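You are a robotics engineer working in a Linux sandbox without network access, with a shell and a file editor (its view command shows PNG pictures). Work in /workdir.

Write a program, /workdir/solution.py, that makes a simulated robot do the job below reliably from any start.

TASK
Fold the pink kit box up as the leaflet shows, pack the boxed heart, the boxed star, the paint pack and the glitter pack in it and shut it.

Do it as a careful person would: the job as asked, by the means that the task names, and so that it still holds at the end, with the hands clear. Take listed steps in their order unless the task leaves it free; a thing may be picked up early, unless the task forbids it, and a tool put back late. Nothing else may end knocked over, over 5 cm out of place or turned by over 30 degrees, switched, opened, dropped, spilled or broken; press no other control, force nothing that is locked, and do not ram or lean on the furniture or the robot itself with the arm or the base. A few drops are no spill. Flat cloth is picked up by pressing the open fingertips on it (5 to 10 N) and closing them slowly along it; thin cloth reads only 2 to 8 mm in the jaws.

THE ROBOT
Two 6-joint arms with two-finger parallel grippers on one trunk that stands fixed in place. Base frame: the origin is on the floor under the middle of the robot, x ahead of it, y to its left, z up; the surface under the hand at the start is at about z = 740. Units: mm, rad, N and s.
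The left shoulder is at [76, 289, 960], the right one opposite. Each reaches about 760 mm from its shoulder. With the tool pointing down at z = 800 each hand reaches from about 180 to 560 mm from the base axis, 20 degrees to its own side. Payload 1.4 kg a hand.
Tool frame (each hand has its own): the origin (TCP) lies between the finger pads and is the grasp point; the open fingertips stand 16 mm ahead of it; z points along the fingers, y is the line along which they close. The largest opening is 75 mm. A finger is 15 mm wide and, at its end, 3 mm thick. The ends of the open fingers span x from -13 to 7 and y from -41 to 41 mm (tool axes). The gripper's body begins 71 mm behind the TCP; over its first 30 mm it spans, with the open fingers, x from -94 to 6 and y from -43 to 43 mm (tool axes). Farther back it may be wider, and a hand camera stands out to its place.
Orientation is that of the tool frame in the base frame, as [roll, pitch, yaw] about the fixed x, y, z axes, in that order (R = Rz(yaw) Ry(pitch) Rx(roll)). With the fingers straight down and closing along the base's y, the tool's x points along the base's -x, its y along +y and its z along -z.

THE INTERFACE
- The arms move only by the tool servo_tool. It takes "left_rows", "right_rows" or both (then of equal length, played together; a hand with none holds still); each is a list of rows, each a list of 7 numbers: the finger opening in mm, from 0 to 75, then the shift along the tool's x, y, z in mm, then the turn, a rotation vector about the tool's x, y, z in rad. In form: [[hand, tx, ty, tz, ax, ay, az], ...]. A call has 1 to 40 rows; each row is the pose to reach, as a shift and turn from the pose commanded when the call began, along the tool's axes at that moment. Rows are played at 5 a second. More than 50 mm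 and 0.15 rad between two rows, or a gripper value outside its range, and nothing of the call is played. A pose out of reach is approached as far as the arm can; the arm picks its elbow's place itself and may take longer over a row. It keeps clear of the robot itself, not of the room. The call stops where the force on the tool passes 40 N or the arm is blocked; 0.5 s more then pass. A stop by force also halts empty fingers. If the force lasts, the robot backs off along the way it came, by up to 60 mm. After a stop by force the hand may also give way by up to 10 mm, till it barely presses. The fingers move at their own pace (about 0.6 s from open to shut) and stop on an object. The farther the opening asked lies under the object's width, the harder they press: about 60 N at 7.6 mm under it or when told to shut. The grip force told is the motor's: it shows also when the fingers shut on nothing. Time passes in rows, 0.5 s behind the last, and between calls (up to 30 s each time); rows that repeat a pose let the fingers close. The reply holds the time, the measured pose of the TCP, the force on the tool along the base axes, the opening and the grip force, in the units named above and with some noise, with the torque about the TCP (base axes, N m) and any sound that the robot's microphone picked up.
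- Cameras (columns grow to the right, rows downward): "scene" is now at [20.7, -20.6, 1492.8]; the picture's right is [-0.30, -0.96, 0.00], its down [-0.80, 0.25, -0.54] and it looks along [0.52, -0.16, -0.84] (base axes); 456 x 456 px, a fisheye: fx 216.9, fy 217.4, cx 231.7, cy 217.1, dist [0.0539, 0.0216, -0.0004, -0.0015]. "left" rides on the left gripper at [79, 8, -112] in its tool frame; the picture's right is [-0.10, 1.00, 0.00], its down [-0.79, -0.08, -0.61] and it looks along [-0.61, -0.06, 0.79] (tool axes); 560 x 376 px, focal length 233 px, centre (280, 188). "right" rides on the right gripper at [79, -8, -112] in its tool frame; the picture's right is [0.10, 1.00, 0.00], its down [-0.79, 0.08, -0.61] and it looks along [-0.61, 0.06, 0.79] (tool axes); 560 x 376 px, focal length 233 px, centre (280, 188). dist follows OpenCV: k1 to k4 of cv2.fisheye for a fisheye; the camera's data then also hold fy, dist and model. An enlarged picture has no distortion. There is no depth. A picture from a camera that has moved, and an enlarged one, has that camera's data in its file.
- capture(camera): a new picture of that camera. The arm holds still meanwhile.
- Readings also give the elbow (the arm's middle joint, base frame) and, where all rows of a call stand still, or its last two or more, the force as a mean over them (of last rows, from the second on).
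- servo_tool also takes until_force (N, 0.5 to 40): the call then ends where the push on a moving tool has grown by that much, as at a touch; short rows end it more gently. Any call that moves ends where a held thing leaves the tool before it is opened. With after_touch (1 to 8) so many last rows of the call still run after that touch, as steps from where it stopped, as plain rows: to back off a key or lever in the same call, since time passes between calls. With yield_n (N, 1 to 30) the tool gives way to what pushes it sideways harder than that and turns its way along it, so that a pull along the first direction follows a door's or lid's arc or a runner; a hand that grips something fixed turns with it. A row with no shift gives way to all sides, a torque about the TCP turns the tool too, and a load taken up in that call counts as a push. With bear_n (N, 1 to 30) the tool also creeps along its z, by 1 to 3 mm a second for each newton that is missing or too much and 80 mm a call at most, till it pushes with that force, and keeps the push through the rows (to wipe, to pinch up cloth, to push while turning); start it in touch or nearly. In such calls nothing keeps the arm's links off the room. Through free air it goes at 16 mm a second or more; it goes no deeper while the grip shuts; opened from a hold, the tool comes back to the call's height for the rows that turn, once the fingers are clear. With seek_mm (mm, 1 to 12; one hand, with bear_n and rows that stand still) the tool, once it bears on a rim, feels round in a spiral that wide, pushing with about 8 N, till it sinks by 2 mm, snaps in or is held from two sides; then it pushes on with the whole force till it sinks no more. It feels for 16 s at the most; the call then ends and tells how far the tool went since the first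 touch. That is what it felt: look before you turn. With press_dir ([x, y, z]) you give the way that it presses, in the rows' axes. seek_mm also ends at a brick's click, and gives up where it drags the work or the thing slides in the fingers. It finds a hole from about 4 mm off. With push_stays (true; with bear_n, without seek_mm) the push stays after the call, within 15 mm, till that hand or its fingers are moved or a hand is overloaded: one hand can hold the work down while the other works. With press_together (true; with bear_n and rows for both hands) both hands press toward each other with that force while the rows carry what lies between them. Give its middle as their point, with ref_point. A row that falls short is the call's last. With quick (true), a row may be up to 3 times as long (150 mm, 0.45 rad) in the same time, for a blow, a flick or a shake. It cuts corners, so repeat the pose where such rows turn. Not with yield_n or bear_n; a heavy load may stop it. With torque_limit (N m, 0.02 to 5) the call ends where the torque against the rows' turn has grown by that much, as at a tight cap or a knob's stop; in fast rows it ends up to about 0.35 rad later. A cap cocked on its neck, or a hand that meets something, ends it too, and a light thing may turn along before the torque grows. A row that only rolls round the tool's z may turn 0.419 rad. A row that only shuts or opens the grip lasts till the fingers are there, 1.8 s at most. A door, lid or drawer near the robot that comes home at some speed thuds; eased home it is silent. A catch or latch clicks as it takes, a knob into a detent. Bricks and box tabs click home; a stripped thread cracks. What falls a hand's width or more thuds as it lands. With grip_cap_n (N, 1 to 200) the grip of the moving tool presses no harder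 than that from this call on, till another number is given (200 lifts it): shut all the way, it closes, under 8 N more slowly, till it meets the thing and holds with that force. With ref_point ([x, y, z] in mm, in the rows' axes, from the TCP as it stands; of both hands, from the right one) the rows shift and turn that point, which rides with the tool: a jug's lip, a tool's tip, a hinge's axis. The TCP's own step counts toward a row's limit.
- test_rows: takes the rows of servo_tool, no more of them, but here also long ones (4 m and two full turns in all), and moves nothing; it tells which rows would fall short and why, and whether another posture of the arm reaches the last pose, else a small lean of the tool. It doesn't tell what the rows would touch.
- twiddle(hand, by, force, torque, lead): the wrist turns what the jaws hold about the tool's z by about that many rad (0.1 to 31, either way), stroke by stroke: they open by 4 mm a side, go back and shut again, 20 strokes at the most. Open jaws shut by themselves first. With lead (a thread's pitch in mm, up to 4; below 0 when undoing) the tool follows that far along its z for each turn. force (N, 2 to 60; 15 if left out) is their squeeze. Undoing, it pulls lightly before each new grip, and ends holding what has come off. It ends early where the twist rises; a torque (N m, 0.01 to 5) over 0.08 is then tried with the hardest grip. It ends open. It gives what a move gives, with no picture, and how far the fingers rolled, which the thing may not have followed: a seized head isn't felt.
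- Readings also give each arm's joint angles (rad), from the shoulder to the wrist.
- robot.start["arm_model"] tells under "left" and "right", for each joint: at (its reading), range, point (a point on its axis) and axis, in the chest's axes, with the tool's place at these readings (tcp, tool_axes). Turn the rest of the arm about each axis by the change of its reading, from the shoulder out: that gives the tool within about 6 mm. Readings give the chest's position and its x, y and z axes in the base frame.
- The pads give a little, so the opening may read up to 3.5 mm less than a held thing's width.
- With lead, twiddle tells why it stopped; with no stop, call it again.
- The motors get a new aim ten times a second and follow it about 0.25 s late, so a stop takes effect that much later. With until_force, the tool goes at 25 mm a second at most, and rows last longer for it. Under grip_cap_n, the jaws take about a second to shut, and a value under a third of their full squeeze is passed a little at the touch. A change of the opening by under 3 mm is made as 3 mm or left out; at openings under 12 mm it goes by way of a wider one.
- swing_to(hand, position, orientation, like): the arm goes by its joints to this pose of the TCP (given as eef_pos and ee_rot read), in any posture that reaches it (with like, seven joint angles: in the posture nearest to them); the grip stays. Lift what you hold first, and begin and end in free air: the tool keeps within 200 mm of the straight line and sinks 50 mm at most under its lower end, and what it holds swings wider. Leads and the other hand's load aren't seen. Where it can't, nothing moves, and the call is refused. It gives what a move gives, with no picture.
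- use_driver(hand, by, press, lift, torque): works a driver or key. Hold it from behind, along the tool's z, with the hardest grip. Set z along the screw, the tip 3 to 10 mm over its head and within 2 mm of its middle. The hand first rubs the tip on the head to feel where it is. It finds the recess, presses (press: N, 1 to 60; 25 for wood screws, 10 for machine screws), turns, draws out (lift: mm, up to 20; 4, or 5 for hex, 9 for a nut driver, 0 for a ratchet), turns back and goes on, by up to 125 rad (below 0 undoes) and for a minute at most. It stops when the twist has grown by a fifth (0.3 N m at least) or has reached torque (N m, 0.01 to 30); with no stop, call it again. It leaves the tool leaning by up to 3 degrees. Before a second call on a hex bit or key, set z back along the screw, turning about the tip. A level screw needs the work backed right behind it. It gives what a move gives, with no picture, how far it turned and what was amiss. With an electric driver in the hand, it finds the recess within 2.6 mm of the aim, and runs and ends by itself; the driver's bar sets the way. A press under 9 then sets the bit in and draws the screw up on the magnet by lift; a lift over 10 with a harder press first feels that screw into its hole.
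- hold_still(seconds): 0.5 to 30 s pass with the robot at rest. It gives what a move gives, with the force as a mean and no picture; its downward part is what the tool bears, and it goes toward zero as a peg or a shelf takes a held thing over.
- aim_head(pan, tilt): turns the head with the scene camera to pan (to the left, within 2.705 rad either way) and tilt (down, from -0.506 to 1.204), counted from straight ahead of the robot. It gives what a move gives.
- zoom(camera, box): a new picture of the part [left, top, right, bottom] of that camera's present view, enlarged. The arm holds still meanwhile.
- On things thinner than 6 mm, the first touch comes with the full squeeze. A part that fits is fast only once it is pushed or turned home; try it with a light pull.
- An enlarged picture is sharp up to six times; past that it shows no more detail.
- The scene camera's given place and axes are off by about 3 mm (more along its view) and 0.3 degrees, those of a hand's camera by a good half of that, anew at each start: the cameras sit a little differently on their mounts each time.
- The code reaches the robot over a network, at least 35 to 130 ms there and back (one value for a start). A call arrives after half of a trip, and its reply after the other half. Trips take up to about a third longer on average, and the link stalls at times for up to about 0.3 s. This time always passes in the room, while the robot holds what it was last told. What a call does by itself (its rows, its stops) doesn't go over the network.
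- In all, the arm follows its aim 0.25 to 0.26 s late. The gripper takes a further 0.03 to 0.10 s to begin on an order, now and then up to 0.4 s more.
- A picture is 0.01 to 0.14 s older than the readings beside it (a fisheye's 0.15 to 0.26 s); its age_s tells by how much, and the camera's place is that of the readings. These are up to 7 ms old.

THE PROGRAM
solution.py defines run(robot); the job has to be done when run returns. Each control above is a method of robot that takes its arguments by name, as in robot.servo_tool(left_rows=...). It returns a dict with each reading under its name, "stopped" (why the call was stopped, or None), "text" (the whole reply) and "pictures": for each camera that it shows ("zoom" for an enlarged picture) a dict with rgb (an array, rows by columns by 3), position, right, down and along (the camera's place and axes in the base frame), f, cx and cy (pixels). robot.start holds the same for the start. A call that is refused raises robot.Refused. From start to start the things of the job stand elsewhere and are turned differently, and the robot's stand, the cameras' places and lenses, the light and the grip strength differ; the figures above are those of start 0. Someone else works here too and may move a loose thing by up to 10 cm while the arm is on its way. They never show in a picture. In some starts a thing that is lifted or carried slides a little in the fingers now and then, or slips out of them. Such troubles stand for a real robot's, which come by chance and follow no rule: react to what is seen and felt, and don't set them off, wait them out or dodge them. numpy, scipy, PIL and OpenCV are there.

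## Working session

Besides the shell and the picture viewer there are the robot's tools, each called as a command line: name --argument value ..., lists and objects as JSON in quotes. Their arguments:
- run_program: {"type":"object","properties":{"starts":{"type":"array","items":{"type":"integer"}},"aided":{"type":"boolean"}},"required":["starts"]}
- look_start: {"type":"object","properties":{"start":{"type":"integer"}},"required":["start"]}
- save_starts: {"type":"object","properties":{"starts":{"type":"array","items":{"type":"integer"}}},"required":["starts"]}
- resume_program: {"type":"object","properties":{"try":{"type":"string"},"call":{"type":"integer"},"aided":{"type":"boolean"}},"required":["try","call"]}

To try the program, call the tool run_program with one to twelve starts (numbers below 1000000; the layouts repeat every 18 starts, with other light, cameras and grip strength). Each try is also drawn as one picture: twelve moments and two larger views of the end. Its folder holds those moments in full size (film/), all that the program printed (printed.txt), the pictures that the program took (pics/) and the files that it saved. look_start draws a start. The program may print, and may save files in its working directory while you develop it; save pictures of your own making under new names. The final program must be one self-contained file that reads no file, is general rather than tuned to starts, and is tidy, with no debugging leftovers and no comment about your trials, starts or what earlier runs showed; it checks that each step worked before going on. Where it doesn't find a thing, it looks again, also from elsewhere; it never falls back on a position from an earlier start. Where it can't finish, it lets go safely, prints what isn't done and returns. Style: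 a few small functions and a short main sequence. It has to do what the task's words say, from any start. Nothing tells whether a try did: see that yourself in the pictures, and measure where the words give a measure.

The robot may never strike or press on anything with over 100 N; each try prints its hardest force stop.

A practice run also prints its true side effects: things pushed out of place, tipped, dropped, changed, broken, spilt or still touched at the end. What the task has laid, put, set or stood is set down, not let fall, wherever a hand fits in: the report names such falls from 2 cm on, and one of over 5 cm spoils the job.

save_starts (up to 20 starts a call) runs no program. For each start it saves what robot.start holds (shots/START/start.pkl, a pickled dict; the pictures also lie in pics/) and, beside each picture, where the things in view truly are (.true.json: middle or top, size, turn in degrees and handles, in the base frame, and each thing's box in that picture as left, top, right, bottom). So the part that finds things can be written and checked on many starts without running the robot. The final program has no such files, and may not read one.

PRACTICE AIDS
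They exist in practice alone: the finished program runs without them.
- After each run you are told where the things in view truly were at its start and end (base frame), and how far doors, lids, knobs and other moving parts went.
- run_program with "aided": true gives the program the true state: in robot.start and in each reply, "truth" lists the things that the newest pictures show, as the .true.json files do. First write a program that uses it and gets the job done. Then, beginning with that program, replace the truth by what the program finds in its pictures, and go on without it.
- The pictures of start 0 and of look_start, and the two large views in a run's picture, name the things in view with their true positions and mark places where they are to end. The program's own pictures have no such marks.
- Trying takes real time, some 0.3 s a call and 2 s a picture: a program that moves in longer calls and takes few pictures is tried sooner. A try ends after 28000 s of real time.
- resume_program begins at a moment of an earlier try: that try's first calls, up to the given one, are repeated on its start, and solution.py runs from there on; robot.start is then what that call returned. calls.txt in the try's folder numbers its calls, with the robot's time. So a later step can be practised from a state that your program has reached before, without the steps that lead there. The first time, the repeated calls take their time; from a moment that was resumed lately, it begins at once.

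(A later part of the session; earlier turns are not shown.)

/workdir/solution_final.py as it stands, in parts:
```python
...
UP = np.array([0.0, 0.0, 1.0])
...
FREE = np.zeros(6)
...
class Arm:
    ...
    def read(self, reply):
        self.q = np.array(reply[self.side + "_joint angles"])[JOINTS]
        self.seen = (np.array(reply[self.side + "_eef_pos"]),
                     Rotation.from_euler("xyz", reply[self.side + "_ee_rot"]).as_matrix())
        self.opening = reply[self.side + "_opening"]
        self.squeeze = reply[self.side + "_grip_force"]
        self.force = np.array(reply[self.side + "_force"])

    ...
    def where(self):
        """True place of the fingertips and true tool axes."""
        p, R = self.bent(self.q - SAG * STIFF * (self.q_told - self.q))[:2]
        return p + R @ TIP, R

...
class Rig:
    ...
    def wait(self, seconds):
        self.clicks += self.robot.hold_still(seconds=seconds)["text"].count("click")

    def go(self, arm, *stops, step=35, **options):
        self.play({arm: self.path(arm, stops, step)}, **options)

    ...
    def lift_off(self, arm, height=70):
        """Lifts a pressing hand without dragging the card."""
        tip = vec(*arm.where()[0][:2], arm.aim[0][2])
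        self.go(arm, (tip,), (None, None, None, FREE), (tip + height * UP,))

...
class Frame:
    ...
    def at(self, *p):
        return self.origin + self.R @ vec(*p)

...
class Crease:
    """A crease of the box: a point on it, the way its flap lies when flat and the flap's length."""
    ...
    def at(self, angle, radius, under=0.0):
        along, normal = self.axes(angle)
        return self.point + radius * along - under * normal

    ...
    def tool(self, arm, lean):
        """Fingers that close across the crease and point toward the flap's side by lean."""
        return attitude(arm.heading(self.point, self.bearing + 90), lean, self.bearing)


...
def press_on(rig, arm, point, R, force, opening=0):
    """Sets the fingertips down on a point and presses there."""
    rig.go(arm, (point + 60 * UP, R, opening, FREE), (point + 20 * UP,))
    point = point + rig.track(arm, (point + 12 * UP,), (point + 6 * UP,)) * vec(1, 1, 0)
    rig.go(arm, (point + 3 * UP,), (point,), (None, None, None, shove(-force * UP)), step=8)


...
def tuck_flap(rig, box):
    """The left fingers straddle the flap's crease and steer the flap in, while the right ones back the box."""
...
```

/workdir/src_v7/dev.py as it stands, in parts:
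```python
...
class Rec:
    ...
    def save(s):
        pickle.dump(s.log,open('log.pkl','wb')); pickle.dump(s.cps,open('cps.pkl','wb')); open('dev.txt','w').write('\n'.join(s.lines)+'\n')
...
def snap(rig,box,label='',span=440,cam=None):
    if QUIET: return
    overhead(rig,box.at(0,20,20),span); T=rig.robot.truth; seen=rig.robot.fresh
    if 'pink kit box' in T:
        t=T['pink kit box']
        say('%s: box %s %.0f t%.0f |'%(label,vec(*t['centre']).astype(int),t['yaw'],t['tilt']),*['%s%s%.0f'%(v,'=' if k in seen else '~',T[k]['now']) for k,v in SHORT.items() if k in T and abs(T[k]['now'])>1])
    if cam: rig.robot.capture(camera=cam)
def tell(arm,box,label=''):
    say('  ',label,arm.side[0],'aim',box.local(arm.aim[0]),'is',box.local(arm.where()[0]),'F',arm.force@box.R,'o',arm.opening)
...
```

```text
truly, at the end (base frame, mm): pink kit box middle [367.0, -15.0, 741.0], turned 173.0 degrees; boxed star middle [328.0, -39.0, 751.0], turned -6.0 degrees; end wall middle [338.0, -580.0, 762.0], turned -87.0 degrees; end wall middle [408.0, -580.0, 762.0], turned -93.0 degrees; pink kit box back wall middle [359.0, -78.0, 764.0], turned to 87.1 degrees (shut 90.0, open 0.0); long wall middle [488.0, -565.0, 762.0], turned -92.0 degrees; pink kit box wall top middle [374.0, 43.0, 787.0], turned to 89.4 degrees (shut 90.0, open 0.0); pink kit box front wall middle [375.0, 46.0, 764.0], turned to 89.3 degrees (shut 90.0, open 0.0); pink kit box inner wall middle [374.0, 39.0, 764.0], turned to 89.7 degrees (shut 90.0, open 0.0); pink kit box lid flap middle [373.0, 34.0, 770.0], turned to 87.2 degrees (shut 90.0, open 0.0); pink kit box lid middle [366.0, -23.0, 787.0], turned to 92.2 degrees (shut 90.0, open 0.0); pink kit box right lid wing middle [287.0, -10.0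, 771.0], turned to 97.7 degrees (shut 90.0, open 0.0); long wall middle [558.0, -565.0, 762.0], turned -88.0 degrees; pink kit box right side middle [281.0, -5.0, 764.0], turned to 89.5 degrees (shut 90.0, open 0.0); pink kit box left lid wing middle [446.0, -30.0, 771.0], turned to 95.5 degrees (shut 90.0, open 0.0); pink kit box left side middle [453.0, -26.0, 764.0], turned to 89.1 degrees (shut 90.0, open 0.0)
truly, parts that move: pink kit box left front ear turns from 90 (shut) to 0 (open) degrees: -0 at the start, -8.2 to 144.1 on the way, 89.6 at the end; pink kit box inner wall turns from 90 (shut) to 0 (open) degrees: 0 at the start, -0.1 to 107.7 on the way, 89.7 at the end; pink kit box right front ear turns from 90 (shut) to 0 (open) degrees: -0 at the start, -0.3 to 144.2 on the way, 89.6 at the end; pink kit box left side turns from 90 (shut) to 0 (open) degrees: 0 at the start, 0 to 138.4 on the way, 89.1 at the end; pink kit box wall top turns from 90 (shut) to 0 (open) degrees: -0 at the start, -0.3 to 94.9 on the way, 89.4 at the end; pink kit box front wall turns from 90 (shut) to 0 (open) degrees: -0 at the start, -4.1 to 90.9 on the way, 89.3 at the end; pink kit box left back ear turns from 90 (shut) to 0 (open) degrees: 0 at the start, -8.2 to 144.6 on the way, 89.3 at the end; pink kit box right side turns from 90 (shut) to 0 (open) degrees: 0 at the start, 0 to 133.9 on the way, 89.5 at the end
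The box is folded, packed and shut.

start 1021: the program ran to its end; ended at 1163 s after 457 calls; force stops 0; side effects: none; picture: runs/059_start1021/film.png
truly, at the start (base frame, mm): pink kit box middle [391.0, 108.0, 741.0], turned 120.0 degrees; boxed heart middle [399.0, 367.0, 748.0], turned -130.0 degrees; pink kit box inside top [390.0, 107.0, 743.0], turned 120.0 degrees; boxed star middle [584.0, 266.0, 748.0], turned -146.0 degrees; paint pack middle [283.0, -165.0, 748.0], turned -56.0 degrees; glitter pack middle [544.0, -48.0, 748.0], turned 168.0 degrees; pink kit box right front ear middle [413.0, 246.0, 741.0], turned to -0.0 degrees (shut 90.0, open 0.0); pink kit box right side middle [337.0, 203.0, 741.0], turned to 0.0 degrees (shut 90.0, open 0.0); pink kit box right back ear middle [265.0, 161.0, 741.0], turned to 0.0 degrees (shut 90.0, open 0.0); pink kit box front wall middle [464.0, 150.0, 741.0], turned to -0.0 degrees (shut 90.0, open 0.0); pink kit box left lid wing middle [296.0, -60.0, 741.0], turned to 0.0 degrees (shut 90.0, open 0.0); pink kit box wall top middle [487.0, 163.0, 741.0], turned to -0.0 degrees (shut 90.0, open 0.0); pink kit box inner wall middle [509.0, 175.0, 741.0], turned to 0.0 degrees (shut 90.0, open 0.0); pink kit box lid middle [249.0, 27.0, 741.0], turned to -0.0 degrees (shut 90.0, open 0.0); pink kit box lid flap middle [185.0, -10.0, 741.0], turned to 0.0 degrees (shut 90.0, open 0.0); pink kit box left back ear middle [373.0, -28.0, 741.0], turned to 0.0 degrees (shut 90.0, open 0.0)
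truly, at the end (base frame, mm): pink kit box middle [375.0, -4.0, 741.0], turned 178.0 degrees; boxed star middle [340.0, -28.0, 751.0], turned -1.0 degrees; end wall middle [288.0, -580.0, 762.0], turned -87.0 degrees; end wall middle [358.0, -580.0, 762.0], turned -93.0 degrees; long wall middle [438.0, -565.0, 762.0], turned -92.0 degrees; pink kit box wall top middle [377.0, 54.0, 787.0], turned to 89.6 degrees (shut 90.0, open 0.0); pink kit box back wall middle [373.0, -67.0, 764.0], turned to 87.0 degrees (shut 90.0, open 0.0); pink kit box front wall middle [377.0, 58.0, 764.0], turned to 89.3 degrees (shut 90.0, open 0.0); pink kit box lid flap middle [377.0, 46.0, 774.0], turned to 88.8 degrees (shut 90.0, open 0.0); pink kit box inner wall middle [377.0, 50.0, 764.0], turned to 89.5 degrees (shut 90.0, open 0.0); long wall middle [508.0, -565.0, 762.0], turned -88.0 degrees; pink kit box lid middle [375.0, -12.0, 789.0], turned to 90.2 degrees (shut 90.0, open 0.0); pink kit box right lid wing middle [295.0, -6.0, 773.0], turned to 97.9 degrees (shut 90.0, open 0.0); pink kit box right side middle [289.0, -2.0, 764.0], turned to 89.4 degrees (shut 90.0, open 0.0); pink kit box left lid wing middle [455.0, -10.0, 773.0], turned to 97.3 degrees (shut 90.0, open 0.0); pink kit box left side middle [462.0, -7.0, 764.0], turned to 89.2 degrees (shut 90.0, open 0.0)
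truly, parts that move: pink kit box right front ear turns from 90 (shut) to 0 (open) degrees: -0 at the start, -20.4 to 144.4 on the way, 89.6 at the end; pink kit box right side turns from 90 (shut) to 0 (open) degrees: 0 at the start, 0 to 143.3 on the way, 89.4 at the end; pink kit box right back ear turns from 90 (shut) to 0 (open) degrees: 0 at the start, -20.4 to 144.2 on the way, 89.3 at the end; pink kit box front wall turns from 90 (shut) to 0 (open) degrees: -0 at the start, -3.8 to 90.6 on the way, 89.3 at the end; pink kit box left lid wing turns from 90 (shut) to 0 (open) degrees: 0 at the start, 0 to 163.3 on the way, 97.3 at the end; pink kit box wall top turns from 90 (shut) to 0 (open) degrees: -0 at the start, -0.2 to 91.6 on the way, 89.6 at the end; pink kit box inner wall turns from 90 (shut) to 0 (open) degrees: 0 at the start, 0 to 108 on the way, 89.5 at the end; pink kit box lid turns from 90 (shut) to 0 (open) degrees: -0 at the start, -0.1 to 90.2 on the way, 90.2 at the end
The box is folded, packed and shut.

start 1022: the program ran to its end; ended at 1211 s after 489 calls; force stops 0; side effects: none; picture: runs/059_start1022/film.png
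truly, at the start (base frame, mm): pink kit box middle [401.0, 88.0, 741.0], turned 73.0 degrees; boxed heart middle [306.0, 333.0, 748.0], turned 177.0 degrees; pink kit box inside top [400.0, 88.0, 743.0], turned 73.0 degrees; boxed star middle [457.0, 259.0, 748.0], turned -15.0 degrees; paint pack middle [361.0, -163.0, 748.0], turned -4.0 degrees; glitter pack middle [506.0, -153.0, 748.0], turned 10.0 degrees; pink kit box right back ear middle [353.0, 216.0, 741.0], turned to 0.0 degrees (shut 90.0, open 0.0); pink kit box left back ear middle [289.0, 8.0, 741.0], turned to 0.0 degrees (shut 90.0, open 0.0); pink kit box right lid wing middle [272.0, 230.0, 741.0], turned to 0.0 degrees (shut 90.0, open 0.0); pink kit box left lid wing middle [214.0, 42.0, 741.0], turned to 0.0 degrees (shut 90.0, open 0.0); pink kit box left side middle [369.0, -17.0, 741.0], turned to 0.0 degrees (shut 90.0, open 0.0); pink kit box back wall middle [321.0, 112.0, 741.0], turned to -0.0 degrees (shut 90.0, open 0.0); pink kit box right side middle [433.0, 192.0, 741.0], turned to 0.0 degrees (shut 90.0, open 0.0); pink kit box lid middle [245.0, 136.0, 741.0], turned to -0.0 degrees (shut 90.0, open 0.0); pink kit box lid flap middle [174.0, 157.0, 741.0], turned to 0.0 degrees (shut 90.0, open 0.0); pink kit box left front ear middle [452.0, -42.0, 741.0], turned to -0.0 degrees (shut 90.0, open 0.0)
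truly, at the end (base frame, mm): pink kit box middle [380.0, -7.0, 741.0], turned 178.0 degrees; boxed star middle [344.0, -34.0, 751.0], turned 178.0 degrees; end wall middle [308.0, -580.0, 762.0], turned -93.0 degrees; end wall middle [238.0, -580.0, 762.0], turned -87.0 degrees; long wall middle [388.0, -565.0, 762.0], turned -92.0 degrees; long wall middle [458.0, -565.0, 762.0], turned -88.0 degrees; pink kit box back wall middle [378.0, -70.0, 764.0], turned to 87.0 degrees (shut 90.0, open 0.0); pink kit box wall top middle [382.0, 51.0, 787.0], turned to 89.8 degrees (shut 90.0, open 0.0); pink kit box front wall middle [382.0, 54.0, 764.0], turned to 89.3 degrees (shut 90.0, open 0.0); pink kit box lid flap middle [382.0, 43.0, 773.0], turned to 88.6 degrees (shut 90.0, open 0.0); pink kit box inner wall middle [382.0, 47.0, 764.0], turned to 89.3 degrees (shut 90.0, open 0.0); pink kit box lid middle [380.0, -15.0, 789.0], turned to 90.4 degrees (shut 90.0, open 0.0); pink kit box right lid wing middle [300.0, -9.0, 773.0], turned to 97.5 degrees (shut 90.0, open 0.0); pink kit box right side middle [293.0, -5.0, 764.0], turned to 89.8 degrees (shut 90.0, open 0.0); pink kit box left lid wing middle [460.0, -14.0, 773.0], turned to 95.2 degrees (shut 90.0, open 0.0); pink kit box left side middle [467.0, -10.0, 764.0], turned to 89.2 degrees (shut 90.0, open 0.0)
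truly, parts that move: pink kit box right back ear turns from 90 (shut) to 0 (open) degrees: 0 at the start, -8.7 to 144.2 on the way, 89.3 at the end; pink kit box left back ear turns from 90 (shut) to 0 (open) degrees: 0 at the start, -7.9 to 144.1 on the way, 89.3 at the end; pink kit box right lid wing turns from 90 (shut) to 0 (open) degrees: 0 at the start, 0 to 163.8 on the way, 97.5 at the end; pink kit box left lid wing turns from 90 (shut) to 0 (open) degrees: 0 at the start, 0 to 160 on the way, 95.2 at the end; pink kit box left side turns from 90 (shut) to 0 (open) degrees: 0 at the start, 0 to 138.2 on the way, 89.2 at the end; pink kit box back wall turns from 90 (shut) to 0 (open) degrees: -0 at the start, -1.4 to 90.6 on the way, 87 at the end; pink kit box right side turns from 90 (shut) to 0 (open) degrees: 0 at the start, 0 to 138.6 on the way, 89.8 at the end; pink kit box lid turns from 90 (shut) to 0 (open) degrees: -0 at the start, -0.2 to 90.4 on the way, 90.4 at the end
Trouble while packing the boxed heart: something is in the item's way.
The box is folded, packed and shut.

start 1023: the program ran to its end; ended at 1232 s after 479 calls; force stops 2, the hardest at 40 N; side effects: none; picture: runs/059_start1023/film.png
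truly, at the start (base frame, mm): pink kit box middle [451.0, 178.0, 741.0], turned -69.0 degrees; boxed heart middle [317.0, 328.0, 748.0], turned 168.0 degrees; pink kit box inside top [453.0, 179.0, 743.0], turned -69.0 degrees; boxed star middle [529.0, 428.0, 748.0], turned 49.0 degrees; paint pack middle [322.0, -116.0, 748.0], turned -161.0 degrees; glitter pack middle [491.0, -28.0, 748.0], turned 86.0 degrees; pink kit box left side middle [412.0, 280.0, 741.0], turned to 0.0 degrees (shut 90.0, open 0.0); pink kit box left front ear middle [331.0, 248.0, 741.0], turned to -0.0 degrees (shut 90.0, open 0.0); pink kit box inner wall middle [325.0, 129.0, 741.0], turned to 0.0 degrees (shut 90.0, open 0.0); pink kit box left back ear middle [490.0, 310.0, 741.0], turned to 0.0 degrees (shut 90.0, open 0.0); pink kit box right front ear middle [410.0, 45.0, 741.0], turned to -0.0 degrees (shut 90.0, open 0.0); pink kit box wall top middle [349.0, 138.0, 741.0], turned to -0.0 degrees (shut 90.0, open 0.0); pink kit box front wall middle [373.0, 147.0, 741.0], turned to -0.0 degrees (shut 90.0, open 0.0); pink kit box left lid wing middle [570.0, 330.0, 741.0], turned to 0.0 degrees (shut 90.0, open 0.0); pink kit box back wall middle [530.0, 209.0, 741.0], turned to -0.0 degrees (shut 90.0, open 0.0); pink kit box right side middle [491.0, 76.0, 741.0], turned to 0.0 degrees (shut 90.0, open 0.0)
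truly, at the end (base frame, mm): pink kit box middle [368.0, -1.0, 741.0], turned 179.0 degrees; boxed star middle [332.0, -26.0, 751.0], turned 179.0 degrees; end wall middle [338.0, -530.0, 762.0], turned -87.0 degrees; end wall middle [408.0, -530.0, 762.0], turned -93.0 degrees; long wall middle [488.0, -515.0, 762.0], turned -92.0 degrees; pink kit box wall top middle [369.0, 58.0, 787.0], turned to 89.5 degrees (shut 90.0, open 0.0); pink kit box front wall middle [369.0, 61.0, 764.0], turned to 89.3 degrees (shut 90.0, open 0.0); pink kit box inner wall middle [369.0, 54.0, 764.0], turned to 89.6 degrees (shut 90.0, open 0.0); pink kit box back wall middle [366.0, -63.0, 764.0], turned to 87.2 degrees (shut 90.0, open 0.0); pink kit box lid flap middle [369.0, 50.0, 769.0], turned to 86.9 degrees (shut 90.0, open 0.0); long wall middle [558.0, -515.0, 762.0], turned -88.0 degrees; pink kit box right side middle [281.0, 2.0, 764.0], turned to 89.4 degrees (shut 90.0, open 0.0); pink kit box lid middle [368.0, -8.0, 787.0], turned to 92.6 degrees (shut 90.0, open 0.0); pink kit box right lid wing middle [287.0, -3.0, 770.0], turned to 95.3 degrees (shut 90.0, open 0.0); pink kit box left lid wing middle [448.0, -7.0, 770.0], turned to 95.5 degrees (shut 90.0, open 0.0); pink kit box left side middle [455.0, -3.0, 764.0], turned to 89.3 degrees (shut 90.0, open 0.0)
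truly, parts that move: pink kit box left side turns from 90 (shut) to 0 (open) degrees: 0 at the start, 0 to 141 on the way, 89.3 at the end; pink kit box left front ear turns from 90 (shut) to 0 (open) degrees: -0 at the start, -13.6 to 144.4 on the way, 89.6 at the end; pink kit box inner wall turns from 90 (shut) to 0 (open) degrees: 0 at the start, 0 to 109.4 on the way, 89.6 at the end; pink kit box left back ear turns from 90 (shut) to 0 (open) degrees: 0 at the start, -13.6 to 144.7 on the way, 89.3 at the end; pink kit box right front ear turns from 90 (shut) to 0 (open) degrees: -0 at the start, -7.9 to 144.8 on the way, 89.6 at the end; pink kit box wall top turns from 90 (shut) to 0 (open) degrees: -0 at the start, -0.3 to 96.4 on the way, 89.5 at the end; pink kit box front wall turns from 90 (shut) to 0 (open) degrees: -0 at the start, -3.4 to 90.6 on the way, 89.3 at the end; pink kit box left lid wing turns from 90 (shut) to 0 (open) degrees: 0 at the start, 0 to 162.1 on the way, 95.5 at the end
Trouble while folding the side: a move was stopped: stopped in row 22 (left hand): the force on the tool passed its limit at 40 N (the readings are from after the stop); the commanded pose is now the measured one.
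The box is folded, packed and shut.
```

```bash
cd /workdir && tail -48 runs/059_start1019/calls.txt | tr '\n' ';' && ls runs/059_start1019/pics | tail; cat src/dev.py; cat build.py; cat e1.py; cat t30.py
```

```text
399 1023.9 s servo_tool;400 1024.9 s servo_tool;401 1026.1 s servo_tool;402 1026.8 s servo_tool;403 1028.2 s servo_tool;404 1030.5 s servo_tool;405 1034.4 s servo_tool;406 1034.5 s zoom;407 1038.5 s servo_tool;408 1039.3 s servo_tool;409 1040.3 s servo_tool;410 1042.5 s servo_tool;411 1044.6 s servo_tool;412 1051.1 s servo_tool;413 1055.2 s servo_tool;414 1056.8 s servo_tool;415 1059.5 s servo_tool;416 1061.7 s servo_tool;417 1062.5 s servo_tool;418 1063.3 s servo_tool;419 1064.1 s servo_tool;420 1066.1 s servo_tool;421 1068.3 s servo_tool;422 1069.1 s servo_tool;423 1069.9 s servo_tool;424 1070.9 s servo_tool;425 1071.7 s servo_tool;426 1072.7 s servo_tool;427 1073.9 s servo_tool;428 1074.9 s servo_tool;429 1076.3 s servo_tool;430 1077.8 s servo_tool;431 1079.1 s servo_tool;432 1080.1 s servo_tool;433 1081.1 s servo_tool;434 1082.1 s servo_tool;435 1082.9 s servo_tool;436 1103.5 s hold_still;437 1105.7 s servo_tool;438 1109.8 s servo_tool;439 1112.0 s servo_tool;440 1115.2 s servo_tool;441 1115.2 s zoom;442 1119.3 s zoom;443 1123.0 s zoom;444 1128.3 s servo_tool;445 1129.9 s servo_tool;446 1130.8 s servo_tool;444_left.json
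444_left.png
460_zoom.json
460_zoom.png
496_zoom.json
496_zoom.png
497_zoom.json
497_zoom.png
498_zoom.json
498_zoom.png


# ---------------------------------------------------------------- dev only
import pickle, base64, traceback, zlib, time
np.set_printoptions(precision=1, suppress=True, linewidth=170)
QUIET=False
class Rec:
    def __init__(s,robot,n0=0):
        s.r=robot; s.start=robot.start; s.Refused=robot.Refused; s.log=[('start',{},robot.start)]; s.n=n0; s.truth={}; s.cps={}; s.fresh=set(); s.lines=[]; s.note(robot.start)
    def note(s,r):
        if r.get('truth'): s.fresh={t['name'].replace('pink kit box ','') for t in r['truth']}
        for t in r.get('truth') or []: s.truth[t['name'].replace('pink kit box ','')]=t
    def __getattr__(s,n):
        f=getattr(s.r,n)
        def call(**k):
            r=f(**k); s.n+=1; s.log.append((n,k,r)); s.note(r); r['n']=s.n
            if n=='servo_tool':
                x=[l for l in r['text'].split('\n') if not l.startswith(('left_','right_','chest','head','time')) and 'joints allow' not in l and 'stops so far' not in l]
                if x: say('  !',' | '.join(x)[:200])
            return r
        return call
    def save(s):
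        pickle.dump(s.log,open('log.pkl','wb')); pickle.dump(s.cps,open('cps.pkl','wb')); open('dev.txt','w').write('\n'.join(s.lines)+'\n')
REC=None
def say(*a):
    if REC is None: return print(*a)
    REC.lines.append('[%d] '%REC.n+' '.join(str(x) for x in a))
NAMES={'front wall':'front wall','wall top':'wall top','inner wall':'inner wall','back wall':'back wall','lid':'lid','flap':'lid flap'}
for _s,_n in((1,'right'),(-1,'left')):
    NAMES.update({('side',_s):_n+' side',('front ear',_s):_n+' front ear',('back ear',_s):_n+' back ear',('wing',_s):_n+' lid wing'})
SHORT={'left side':'LS','right side':'RS','left front ear':'LF','right front ear':'RF','left back ear':'LB','right back ear':'RB','front wall':'FW','wall top':'WT','inner wall':'IW','back wall':'BW','lid':'LID','left lid wing':'LW','right lid wing':'RW','lid flap':'FL'}
def report(rig,box,parts,fit):
    T=rig.robot.truth; t=T.get('pink kit box'); p=box.pose; rig.robot.log[-1][2]['fit']=dict(p)
    say('look %s q%.2f'%(vec(p['x'],p['y'],p['yaw']),fit.covered()[1]),'err %s'%vec(p['x']-t['centre'][0],p['y']-t['centre'][1],wrap(p['yaw']-t['yaw'])) if t else '',
        *['%s %.0f/%s'%(SHORT[NAMES[k]],p[k],'%.0f'%T[NAMES[k]]['now'] if NAMES[k] in rig.robot.fresh else '?') for k in parts])
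def snap(rig,box,label='',span=440,cam=None):
    if QUIET: return
    overhead(rig,box.at(0,20,20),span); T=rig.robot.truth; seen=rig.robot.fresh
    if 'pink kit box' in T:
        t=T['pink kit box']
        say('%s: box %s %.0f t%.0f |'%(label,vec(*t['centre']).astype(int),t['yaw'],t['tilt']),*['%s%s%.0f'%(v,'=' if k in seen else '~',T[k]['now']) for k,v in SHORT.items() if k in T and abs(T[k]['now'])>1])
    if cam: rig.robot.capture(camera=cam)
def tell(arm,box,label=''):
    say('  ',label,arm.side[0],'aim',box.local(arm.aim[0]),'is',box.local(arm.where()[0]),'F',arm.force@box.R,'o',arm.opening)
def plain(o,memo):
    if id(o) in memo: return memo[id(o)]
    if type(o).__name__ in('Arm','Frame','View','Box','Item'):
        memo[id(o)]=r={'__c':type(o).__name__}
        r.update({k:plain(v,memo) if type(o).__name__!='View' or k not in('rgb','light','tint','pink') else np.zeros((456,0)) for k,v in o.__dict__.items()}); return r
    if isinstance(o,dict): return {k:plain(v,memo) for k,v in o.items()}
    if isinstance(o,(list,tuple)): return type(o)(plain(v,memo) for v in o)
    return o
def unplain(o,memo):
    if id(o) in memo: return memo[id(o)]
    if isinstance(o,dict) and '__c' in o:
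        memo[id(o)]=r=object.__new__(globals()[o['__c']]); r.__dict__.update({k:unplain(v,memo) for k,v in o.items() if k!='__c'}); return r
    if isinstance(o,dict): return {k:unplain(v,memo) for k,v in o.items()}
    if isinstance(o,(list,tuple)): return type(o)(unplain(v,memo) for v in o)
    return o
def checkpoint(rig,name):
    d={k:v for k,v in rig.__dict__.items() if k!='robot'}
    rig.robot.cps[name]=(rig.robot.n,rig.robot.truth.copy(),pickle.dumps(plain(d,{}))); say('== cp',name,'t=%.0f'%(time.time()-T0))
def run(robot):
    global REC,T0
    T0=time.time()
    if RESUME:
        n,truth,d=pickle.loads(base64.b64decode(RESUME)); REC=robot=Rec(robot,n); robot.truth={**truth,**robot.truth}
        rig=object.__new__(Rig); rig.__dict__.update(unplain(pickle.loads(d),{})); rig.robot=robot
    else:
        REC=robot=Rec(robot); rig=Rig(robot)
    try: experiment(rig); say('DONE')
    except Exception as e:
        say('\n'.join(l[:150] for l in traceback.format_exc().split('\n') if l.startswith('  File') or not l.startswith(' '))[-600:]); print('ERROR',repr(e)[:150])
    finally:
        say('t=%.0f'%(time.time()-T0)); robot.save()
"""build.py exp.py upto [run checkpoint [from]] -> solution.py (dev build)"""
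import sys,glob,pickle,base64
s=''.join(open(f).read() for f in sorted(glob.glob('src/?_*.py')))+open('src/dev.py').read()+open(sys.argv[1]).read()
res=None; frm=None
if len(sys.argv)>3:
    cp=pickle.load(open((glob.glob(f'runs/{sys.argv[3]}/cps.pkl')+glob.glob(f'runs/{sys.argv[3]}*/cps.pkl'))[0],'rb'))[sys.argv[4]]; res=base64.b64encode(pickle.dumps(cp)).decode(); print('resume at call',cp[0]); frm=sys.argv[-1]
s+=f'\nRESUME={res!r}\nFROM={frm!r}\nUPTO={sys.argv[2]!r}\n'
compile(s,'solution.py','exec'); open('solution.py','w').write(s)
DEVSTEPS=dict(zip('ready aside sides ears front btip packed shut'.split(),STEPS.values()))
def experiment(rig):
    N=list(DEVSTEPS)
    if not FROM: rig.box=Box()
    for n in N[N.index(FROM)+1 if FROM else 0:N.index(UPTO)+1]:
        DEVSTEPS[n](rig,rig.box); checkpoint(rig,n)
"""shut statistics"""
from lib import *
import sys,re
def nominal(angle,bend):
    box=Box(0,0,0); lid=Crease(box,30,61.5,90,113.5,47.3)
    along, normal = lid.axes(angle + bend)
    a,b = lid.at(angle, 113.5) + 24 * along - 1.3 * normal, lid.at(angle, 88, 1.3); a[2]=max(a[2],TABLE+49)
    return box.local((a+b)/2)
if len(sys.argv)<2:
    for w in ((149,56),(153,115),(159,115),(162,112),(165,105),(168,100),(171,95),(181,88)): print(w,nominal(*w))
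for d in sorted(sum([glob.glob(f'runs/{r}_*') for r in sys.argv[1:]],[])):
    T=open(d+'/dev.txt').read()
    if 'cp packed' not in T and 'a150' not in T: continue
    looks=re.findall(r'look \[[^]]*\] q\S+ err \[([^]]*)\]',T[:T.index('a54:')]) or ['0 0 0']
    T=T[T.index('a54:'):].split('\n'); out=[d[5:].replace('start',''),'e%+.0f'%float(looks[-1].split()[1])]; y0=None; seen=set()
    for i,l in enumerate(T):
        m=re.search(r'(a54|free|taken|backed|a159|a171|a181): box \[([^]]*)\].*\|(.*)',l)
        if m and m[1] not in seen:
            seen.add(m[1]); y=int(m[2].split()[1]); y0=y if y0 is None else y0
            A=dict((k,int(v)) for k,v in re.findall(r'(\w+)[=~](-?\d+)',m[3]))
            h=re.search(r'is \[([^]]*)\] F \[([^]]*)\]',T[i-1]); p=np.array(h[1].split(),float) if h else 0
            if m[1]=='backed': out.append('| B dy%+d y%.0f z%.0f'%(y-y0,p[1],p[2]))
            elif m[1] in('taken','a159','a171'): out.append('| %s dy%+d th%d fl%d (%.0f,%.0f)'%(m[1][-3:],y-y0,A.get('BW',0)+A.get('LID',0),A.get('FL',0),p[1],p[2]))
            elif m[1]=='a54': out.append('fl%d'%A.get('FL',0))
    print(*out)
```

View /workdir/runs/059_start1019/film.png

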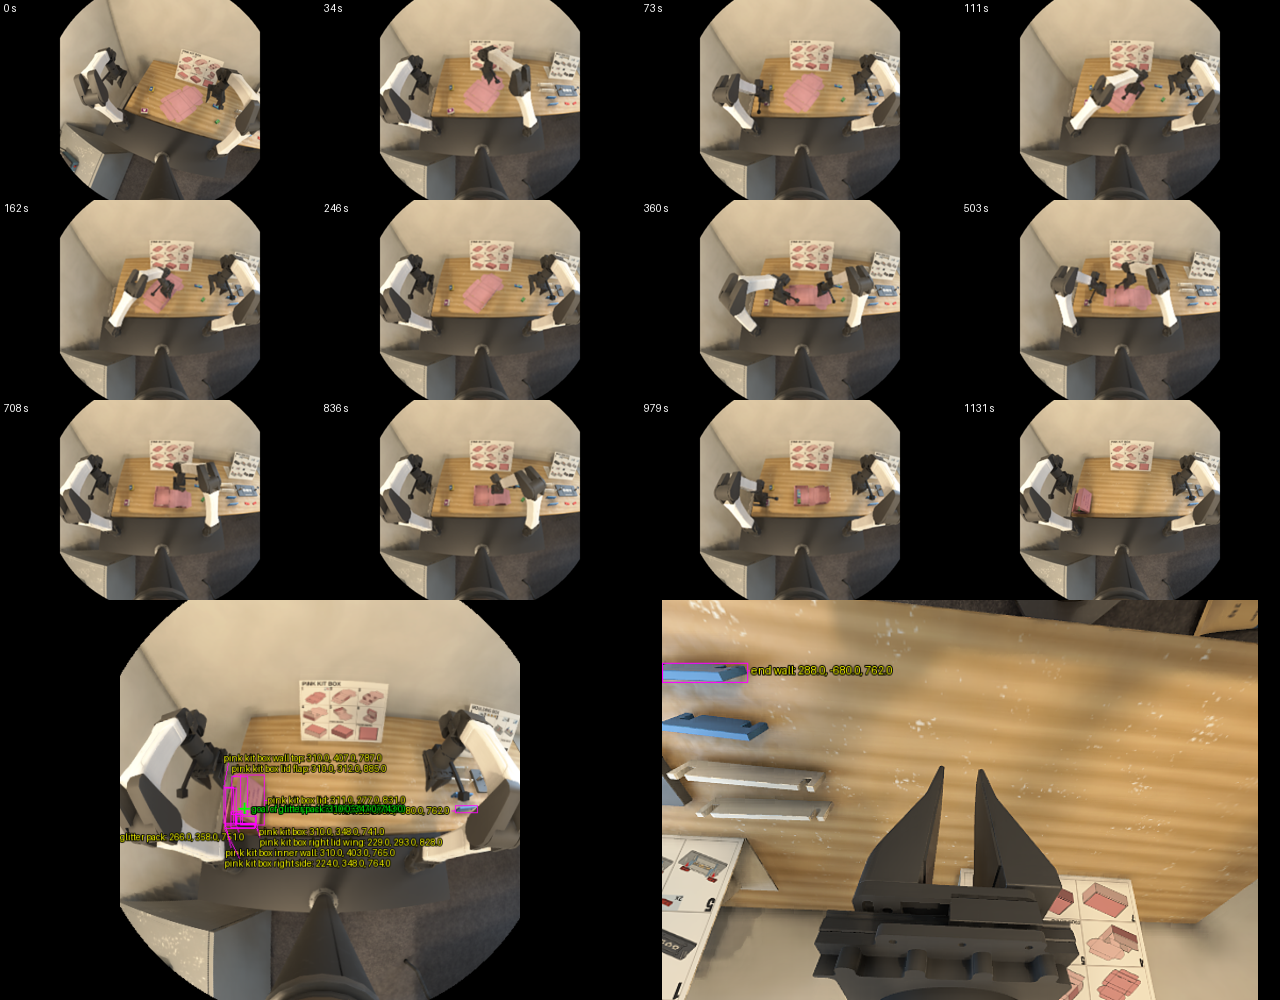

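```bash
cd /workdir && python3 - <<'EOF'
from PIL import Image
d='runs/059_start1019/pics/'
W=Image.new('RGB',(1600,400))
for i,n in enumerate((460,496,497,498)):
    W.paste(Image.open(d+f'{n}_zoom.png').resize((400,400)),(400*i,0))
W.save('v/s.png')
EOF
cat src/g_shut.py; cat lib.py; ls runs/059_start1019/pics | head -40 | tr '\n' ' '; cat runs/059_start1019/pics/011_left.json
```

```text
def lower_lid(rig, box):
    """The left hand holds a side wall down while the right one pushes the lid up and over, till the wings are in."""
    def raising(angle):
        along, normal = back.axes(max(angle, 62))
        tip = back.at(angle, back.length) - np.interp(angle, [15, 62], [14, 28]) * along - 3 * normal
        return tip, back.tool(arm, -45), 0, back.force(max(angle, 40), 1.5)

    def lowering(angle):
        return lid.at(angle, np.interp(angle, [90, 140], [85, 75]), 3), None, 0, lid.force(angle, 2.8)

    holder, arm = rig.arms
    back, lid = Crease(box, -50, 61.5, 90, 159.5), Crease(box, -50, 61.5, 90, 113.5, 47.3)
    press_on(rig, holder, box.at(-86.5, -38, 46), Crease(box, 0, -61.5, -90, 45).tool(holder, -45), 22)
    rig.go(arm, (back.at(0, 200, -110), back.tool(arm, -45), 0, FREE))
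    rig.go(arm, (back.at(0, 190, -6),), (back.at(0, 146, -6),), *map(raising, range(18, 60, 6)), step=12)
    tell(arm, box); snap(rig, box, 'a54', 520)  #dev
    rig.go(arm, *map(raising, range(60, 91, 6)), *map(lowering, range(96, 121, 6)), step=12)
    tell(arm, box); snap(rig, box, 'a120', 520)  #dev
    rig.go(arm, *map(lowering, range(126, 151, 6)), step=12)
    tell(arm, box); snap(rig, box, 'a150', 520)  #dev
    rig.go(holder, (vec(*holder.where()[0][:2], holder.aim[0][2]),), (None, None, None, FREE), (box.at(-86.5, -110, 90),))
    tell(arm, box); snap(rig, box, 'free', 520)  #dev


def tuck_flap(rig, box):
    """The left fingers straddle the flap's crease and steer the flap in, while the right ones back the box."""
    def steering(angle, bend):
        along, normal = lid.axes(angle + bend)
        on_flap, on_lid = lid.at(angle, 113.5) + 24 * along - 1.3 * normal, lid.at(angle, 88, 1.3)
        on_flap[2] = max(on_flap[2], TABLE + 49)
        across = on_lid - on_flap
        lean = np.degrees(np.arcsin(unit(across)[2]))
        force = np.clip((bend - 53) / 10, 0, 4) * normal + np.interp(angle, [163, 168], [1, 4]) * lid.axes(angle)[1]
        return (on_flap + on_lid) / 2, front.tool(arm, -max(lean, 5)), np.linalg.norm(across), shove(force)

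    arm, backing = rig.arms
    lid, front = Crease(box, 30, 61.5, 90, 113.5, 47.3), Crease(box, 30, -61.5, -90, 45)
    tip, R, opening, _ = steering(148, 55)
    rig.go(arm, (tip + box.R @ vec(0, -50, 35), R, opening, FREE), (tip + 15 * UP,))
    trim = rig.track(arm, (tip + 8 * UP,), (tip + 3 * UP,), steering(149, 56))
    tell(arm, box); snap(rig, box, 'taken')  #dev
    foot = box.at(30, 65, 0)
    rig.go(backing, (backing.aim[0] + box.R @ vec(0, 25, 20), None, 0, FREE), (box.at(30, 100, 60), lid.tool(backing, -17)),
           (foot + box.R @ vec(0, 8, 10),))
    rig.go(backing, (foot + 4 * UP,), (foot,), (None, None, None, shove(-20 * UP)), step=5)
    tell(backing, box); snap(rig, box, 'backed')  #dev
    trim = rig.track(arm, steering(150, 70), steering(150, 85), steering(151, 100), trim=trim)
    for bend in (128, 140, 150):
        way = ((152, bend - 15), (153, bend), (156, bend), (159, bend), (162, bend), (165, bend - 5), (168, bend - 15))
        keep = trim; trim = rig.track(arm, *[steering(*w) for w in way[:4]], trim=trim); tell(arm, box); snap(rig, box, 'a159'); way = way[4:]  #dev
        last = rig.track(arm, *[steering(*w) for w in way], trim=trim)
        tell(arm, box); snap(rig, box, 'a171'); trim = keep  #dev
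        if arm.where()[0][2] < TABLE + 66:
            break
    else:
        raise Failed("the flap does not get past the front wall")
    rig.track(arm, *[steering(*w) for w in ((171, 100), (175, 92), (178, 88), (181, 88))], trim=last)
    tell(arm, box); snap(rig, box, 'a181')  #dev
    rig.wait(20)
    rig.lift_off(backing)
    tip = arm.where()[0]
    rig.go(arm, (tip, None, None, FREE), (tip + 8 * UP,), step=2)
    rig.go(arm, (tip + 80 * UP,), step=10)
import glob,pickle
for f in sorted(glob.glob('/workdir/src/?_*.py')): exec(compile(open(f).read(),f,'exec'))
np.set_printoptions(precision=1, suppress=True, linewidth=170)
def start(s): return pickle.load(open(f'/workdir/shots/{s}/start.pkl','rb'))
def log(r): return pickle.load(open((glob.glob(f'/workdir/runs/{r}/log.pkl')+glob.glob(f'/workdir/runs/{r}*/log.pkl'))[0],'rb'))
import json
def truth0(s):
    T={}
    for f in glob.glob(f'/workdir/shots/{s}/pics/*.true.json'): T.update({t['name']:t for t in json.load(open(f))['things']})
    return T
def say(*a): print(*a)
def tell(*a): pass
def snap(*a,**k): pass
def report(*a): pass
def checkpoint(*a): pass
def unplain(o,memo):
    if id(o) in memo: return memo[id(o)]
    if isinstance(o,dict) and '__c' in o:
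        memo[id(o)]=r=object.__new__(globals()[o['__c']]); r.__dict__.update({k:unplain(v,memo) for k,v in o.items() if k!='__c'}); return r
    if isinstance(o,dict): return {k:unplain(v,memo) for k,v in o.items()}
    if isinstance(o,(list,tuple)): return type(o)(unplain(v,memo) for v in o)
    return o
def cp(run,name):
    n,t,d=pickle.load(open(f'/workdir/runs/{run}/cps.pkl','rb'))[name]; rig=object.__new__(Rig); rig.__dict__.update(unplain(pickle.loads(d),{})); rig.n=n; return rig
000_left.json 000_left.png 000_right.json 000_right.png 000_scene.json 000_scene.png 005_scene.json 005_scene.png 006_zoom.json 006_zoom.png 007_zoom.json 007_zoom.png 010_left.json 010_left.png 012_left.json 012_left.png 015_left.json 015_left.png 017_left.json 017_left.png 020_left.json 020_left.png 022_left.json 022_left.png 025_left.json 025_left.png 027_zoom.json 027_zoom.png 030_right.json 030_right.png 032_right.json 032_right.png 035_right.json 035_right.png 037_right.json 037_right.png 039_right.json 039_right.png 042_right.json 042_right.png cat: runs/059_start1019/pics/011_left.json: No such file or directory
```

View /workdir/v/s.png

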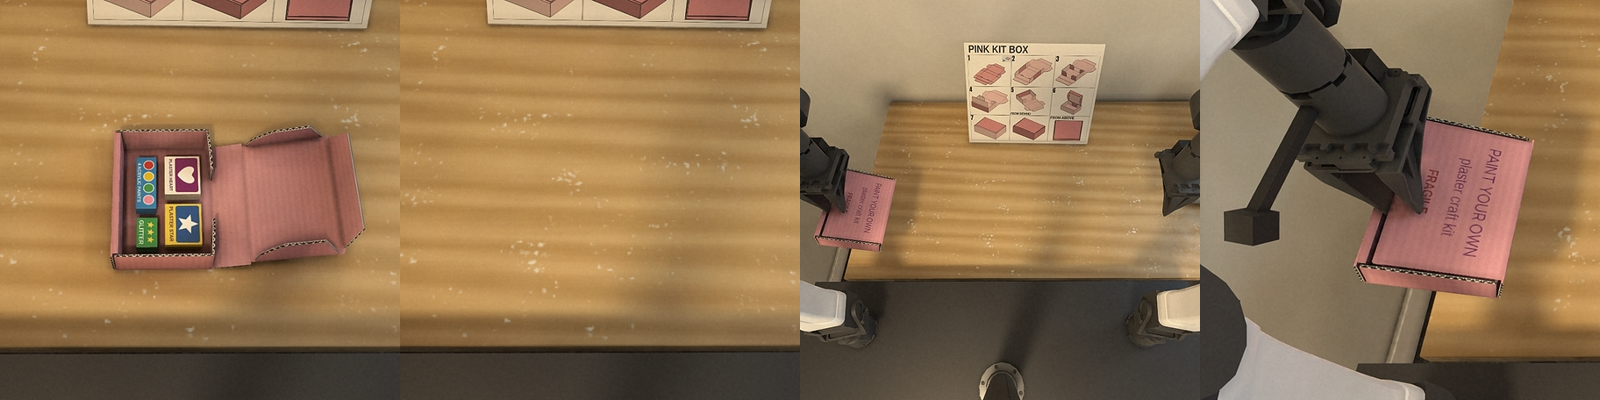

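```bash
cd /workdir && cp -r src src_v8 && cp solution_final.py solution_v8.py && cat ed.py && cat src/h_main.py | sed -n '/^def shut/,/^STEPS/p' && python3 - <<'EOF'
s=open('src/g_shut.py').read()
i=s.index("    rig.wait(20)\n    rig.lift_off(backing)")
s=s[:i]+'''

def release_lid(rig, box):
    """The right hand holds the lid down while the left one draws back, for a fingertip may be wedged beside the flap."""
    arm, holder = rig.arms
    rig.lift_off(holder)
    tell(arm, box); snap(rig, box, 'unbacked')  #dev
    press_on(rig, holder, box.at(-30, -12, 49), Crease(box, 0, 61.5, 90, 45).tool(holder, -45), 8)
    tell(holder, box); snap(rig, box, 'held', cam='left')  #dev
    tip = arm.where()[0]
    rig.go(arm, (tip, None, None, FREE), (tip + 8 * UP,), step=2)
    rig.go(arm, (tip + 80 * UP,), step=10)
    tell(holder, box); snap(rig, box, 'drawn')  #dev
    rig.wait(20)
    rig.lift_off(holder)
    snap(rig, box, 'released')  #dev
'''
open('src/g_shut.py','w').write(s)
s=open('src/h_main.py').read()
s=s.replace("        tuck_flap(rig, box)\n","        tuck_flap(rig, box)\n        release_lid(rig, box)\n")
open('src/h_main.py','w').write(s)
EOF
python3 build.py e1.py shut
```

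```text
def sub(f,a,b,n=1):
    f='/workdir/src/'+f if '/' not in f else f
    s=open(f).read(); assert a in s,(f,a); open(f,'w').write(s.replace(a,b) if n==0 else s.replace(a,b,n))
def span(f,a,b,new):
    f='/workdir/src/'+f
    s=open(f).read(); i=s.index(a); j=s.index(b,i) if b else len(s); open(f,'w').write(s[:i]+new+s[j:])
def shut(rig, box):
    def act():
        fetch(rig, box)
        lower_lid(rig, box)
        tuck_flap(rig, box)

    def check():
        box.pose.update({"back wall": 89, "lid": 91, "flap": 88})
        look(rig, box, "back wall", "lid")

    achieve(rig, "lowering the lid", lambda: box.pose["lid"] > 30, act, check)
    if box.pose["back wall"] + box.pose["lid"] < 176:
        raise Failed("the lid has sprung open again")


STEPS = {"finding the box": get_ready, "making room": make_room, "folding the sides": fold_sides,
```

run_program --starts '[1019,1008]' --aided true

```text
start 1019: the program ran to its end; ended at 1176 s after 515 calls; force stops 1, the hardest at 40 N; side effects: none; picture: runs/060_start1019/film.png
truly, at the start (base frame, mm): pink kit box middle [408.0, -2.0, 741.0], turned -127.0 degrees; boxed heart middle [246.0, 257.0, 748.0], turned -73.0 degrees; pink kit box inside top [409.0, -3.0, 743.0], turned -127.0 degrees; boxed star middle [471.0, 282.0, 748.0], turned 9.0 degrees; paint pack middle [491.0, -351.0, 748.0], turned -104.0 degrees; glitter pack middle [348.0, -369.0, 748.0], turned 136.0 degrees; pink kit box right back ear middle [409.0, -139.0, 741.0], turned to 0.0 degrees (shut 90.0, open 0.0); pink kit box right lid wing middle [481.0, -180.0, 741.0], turned to 0.0 degrees (shut 90.0, open 0.0); pink kit box right side middle [342.0, -89.0, 741.0], turned to 0.0 degrees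 (shut 90.0, open 0.0); pink kit box back wall middle [475.0, -52.0, 741.0], turned to -0.0 degrees (shut 90.0, open 0.0); pink kit box lid middle [538.0, -100.0, 741.0], turned to -0.0 degrees (shut 90.0, open 0.0); pink kit box right front ear middle [273.0, -36.0, 741.0], turned to -0.0 degrees (shut 90.0, open 0.0); pink kit box lid flap middle [598.0, -145.0, 741.0], turned to 0.0 degrees (shut 90.0, open 0.0); pink kit box front wall middle [341.0, 49.0, 741.0], turned to -0.0 degrees (shut 90.0, open 0.0); pink kit box wall top middle [320.0, 65.0, 741.0], turned to -0.0 degrees (shut 90.0, open 0.0); pink kit box left lid wing middle [600.0, -23.0, 741.0], turned to 0.0 degrees (shut 90.0, open 0.0)
truly, at the end (base frame, mm): pink kit box middle [385.0, 0.0, 741.0], turned 180.0 degrees; pink kit box inside top [385.0, -2.0, 743.0], turned 180.0 degrees; pink kit box wall top middle [385.0, 59.0, 787.0], turned to 89.3 degrees (shut 90.0, open 0.0); pink kit box right front ear middle [327.0, 59.0, 764.0], turned to 89.6 degrees (shut 90.0, open 0.0); pink kit box front wall middle [385.0, 62.0, 764.0], turned to 89.3 degrees (shut 90.0, open 0.0); pink kit box back wall middle [385.0, -63.0, 764.0], turned to 87.4 degrees (shut 90.0, open 0.0); pink kit box inner wall middle [385.0, 55.0, 764.0], turned to 89.8 degrees (shut 90.0, open 0.0); pink kit box lid flap middle [385.0, 50.0, 762.0], turned to 83.7 degrees (shut 90.0, open 0.0); end wall middle [288.0, -680.0, 762.0], turned -87.0 degrees; pink kit box right lid wing middle [304.0, -5.0, 767.0], turned to 94.4 degrees (shut 90.0, open 0.0); end wall middle [358.0, -680.0, 762.0], turned -93.0 degrees; pink kit box lid middle [385.0, -7.0, 783.0], turned to 95.9 degrees (shut 90.0, open 0.0); pink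 kit box right side middle [299.0, 0.0, 764.0], turned to 90.3 degrees (shut 90.0, open 0.0); long wall middle [438.0, -665.0, 762.0], turned -92.0 degrees
truly, parts that move: pink kit box right back ear turns from 90 (shut) to 0 (open) degrees: 0 at the start, -8.7 to 144.9 on the way, 89.4 at the end; pink kit box right lid wing turns from 90 (shut) to 0 (open) degrees: 0 at the start, 0 to 159.8 on the way, 94.4 at the end; pink kit box right side turns from 90 (shut) to 0 (open) degrees: 0 at the start, 0 to 138.6 on the way, 90.3 at the end; pink kit box back wall turns from 90 (shut) to 0 (open) degrees: -0 at the start, -3.1 to 90.6 on the way, 87.4 at the end; pink kit box lid turns from 90 (shut) to 0 (open) degrees: -0 at the start, -0.3 to 95.9 on the way, 95.9 at the end; pink kit box right front ear turns from 90 (shut) to 0 (open) degrees: -0 at the start, -8.7 to 144.4 on the way, 89.6 at the end; pink kit box lid flap turns from 90 (shut) to 0 (open) degrees: 0 at the start, 0 to 120.9 on the way, 83.7 at the end; pink kit box front wall turns from 90 (shut) to 0 (open) degrees: -0 at the start, -1.8 to 90.8 on the way, 89.3 at the end
Trouble while folding the front ear: a move was stopped: stopped in row 9 (right hand): the force on the tool passed its limit at 40 N (the readings are from after the stop); the commanded pose is now the measured one.
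Trouble while packing the glitter pack: the item is not in the fingers.

start 1008: the program ran to its end; ended at 1271 s after 560 calls; force stops 3, the hardest at 40 N; side effects: none; picture: runs/060_start1008/film.png
truly, at the start (base frame, mm): pink kit box middle [411.0, 4.0, 741.0], turned 71.0 degrees; boxed heart middle [322.0, 235.0, 748.0], turned -110.0 degrees; pink kit box inside top [409.0, 4.0, 743.0], turned 71.0 degrees; boxed star middle [510.0, 234.0, 748.0], turned -174.0 degrees; paint pack middle [509.0, -190.0, 748.0], turned 133.0 degrees; glitter pack middle [289.0, -423.0, 748.0], turned -175.0 degrees; pink kit box right lid wing middle [287.0, 151.0, 741.0], turned to 0.0 degrees (shut 90.0, open 0.0); pink kit box left back ear middle [296.0, -72.0, 741.0], turned to 0.0 degrees (shut 90.0, open 0.0); pink kit box right back ear middle [368.0, 134.0, 741.0], turned to 0.0 degrees (shut 90.0, open 0.0); pink kit box left side middle [375.0, -99.0, 741.0], turned to 0.0 degrees (shut 90.0, open 0.0); pink kit box lid middle [257.0, 58.0, 741.0], turned to -0.0 degrees (shut 90.0, open 0.0); pink kit box back wall middle [331.0, 31.0, 741.0], turned to -0.0 degrees (shut 90.0, open 0.0); pink kit box left lid wing middle [222.0, -35.0, 741.0], turned to 0.0 degrees (shut 90.0, open 0.0); pink kit box lid flap middle [187.0, 82.0, 741.0], turned to 0.0 degrees (shut 90.0, open 0.0); pink kit box right side middle [447.0, 107.0, 741.0], turned to 0.0 degrees (shut 90.0, open 0.0); pink kit box left front ear middle [457.0, -128.0, 741.0], turned to -0.0 degrees (shut 90.0, open 0.0)
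truly, at the end (base frame, mm): pink kit box middle [368.0, -5.0, 741.0], turned 173.0 degrees; pink kit box inside top [367.0, -6.0, 743.0], turned 173.0 degrees; pink kit box right front ear middle [317.0, 61.0, 764.0], turned to 89.6 degrees (shut 90.0, open 0.0); pink kit box wall top middle [375.0, 54.0, 787.0], turned to 89.7 degrees (shut 90.0, open 0.0); pink kit box back wall middle [360.0, -67.0, 764.0], turned to 87.4 degrees (shut 90.0, open 0.0); pink kit box right back ear middle [300.0, -55.0, 764.0], turned to 89.4 degrees (shut 90.0, open 0.0); pink kit box front wall middle [375.0, 57.0, 764.0], turned to 89.3 degrees (shut 90.0, open 0.0); pink kit box inner wall middle [374.0, 50.0, 764.0], turned to 89.4 degrees (shut 90.0, open 0.0); pink kit box lid flap middle [374.0, 45.0, 762.0], turned to 83.6 degrees (shut 90.0, open 0.0); pink kit box lid middle [367.0, -12.0, 783.0], turned to 95.9 degrees (shut 90.0, open 0.0); pink kit box right side middle [282.0, 6.0, 764.0], turned to 89.9 degrees (shut 90.0, open 0.0); pink kit box right lid wing middle [287.0, 0.0, 767.0], turned to 96.4 degrees (shut 90.0, open 0.0); pink kit box left lid wing middle [446.0, -20.0, 767.0], turned to 96.9 degrees (shut 90.0, open 0.0); pink kit box left side middle [454.0, -15.0, 764.0], turned to 89.8 degrees (shut 90.0, open 0.0); end wall middle [308.0, -730.0, 762.0], turned -93.0 degrees; long wall middle [388.0, -715.0, 762.0], turned -92.0 degrees
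truly, parts that move: pink kit box right lid wing turns from 90 (shut) to 0 (open) degrees: 0 at the start, 0 to 162.3 on the way, 96.4 at the end; pink kit box left back ear turns from 90 (shut) to 0 (open) degrees: 0 at the start, -4.7 to 144.4 on the way, 89.4 at the end; pink kit box right back ear turns from 90 (shut) to 0 (open) degrees: 0 at the start, -7.1 to 144.6 on the way, 89.4 at the end; pink kit box left side turns from 90 (shut) to 0 (open) degrees: 0 at the start, 0 to 136.7 on the way, 89.8 at the end; pink kit box lid turns from 90 (shut) to 0 (open) degrees: -0 at the start, -0.2 to 95.9 on the way, 95.9 at the end; pink kit box back wall turns from 90 (shut) to 0 (open) degrees: -0 at the start, -2.4 to 90.6 on the way, 87.4 at the end; pink kit box left lid wing turns from 90 (shut) to 0 (open) degrees: 0 at the start, 0 to 163.1 on the way, 96.9 at the end; pink kit box lid flap turns from 90 (shut) to 0 (open) degrees: 0 at the start, 0 to 109.4 on the way, 83.6 at the end
Trouble while folding the side: a move was stopped: stopped in row 20 (left hand): the force on the tool passed its limit at 40 N (the readings are from after the stop); the commanded pose is now the measured one.
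Trouble while packing the boxed star: the item is not in the fingers.
```

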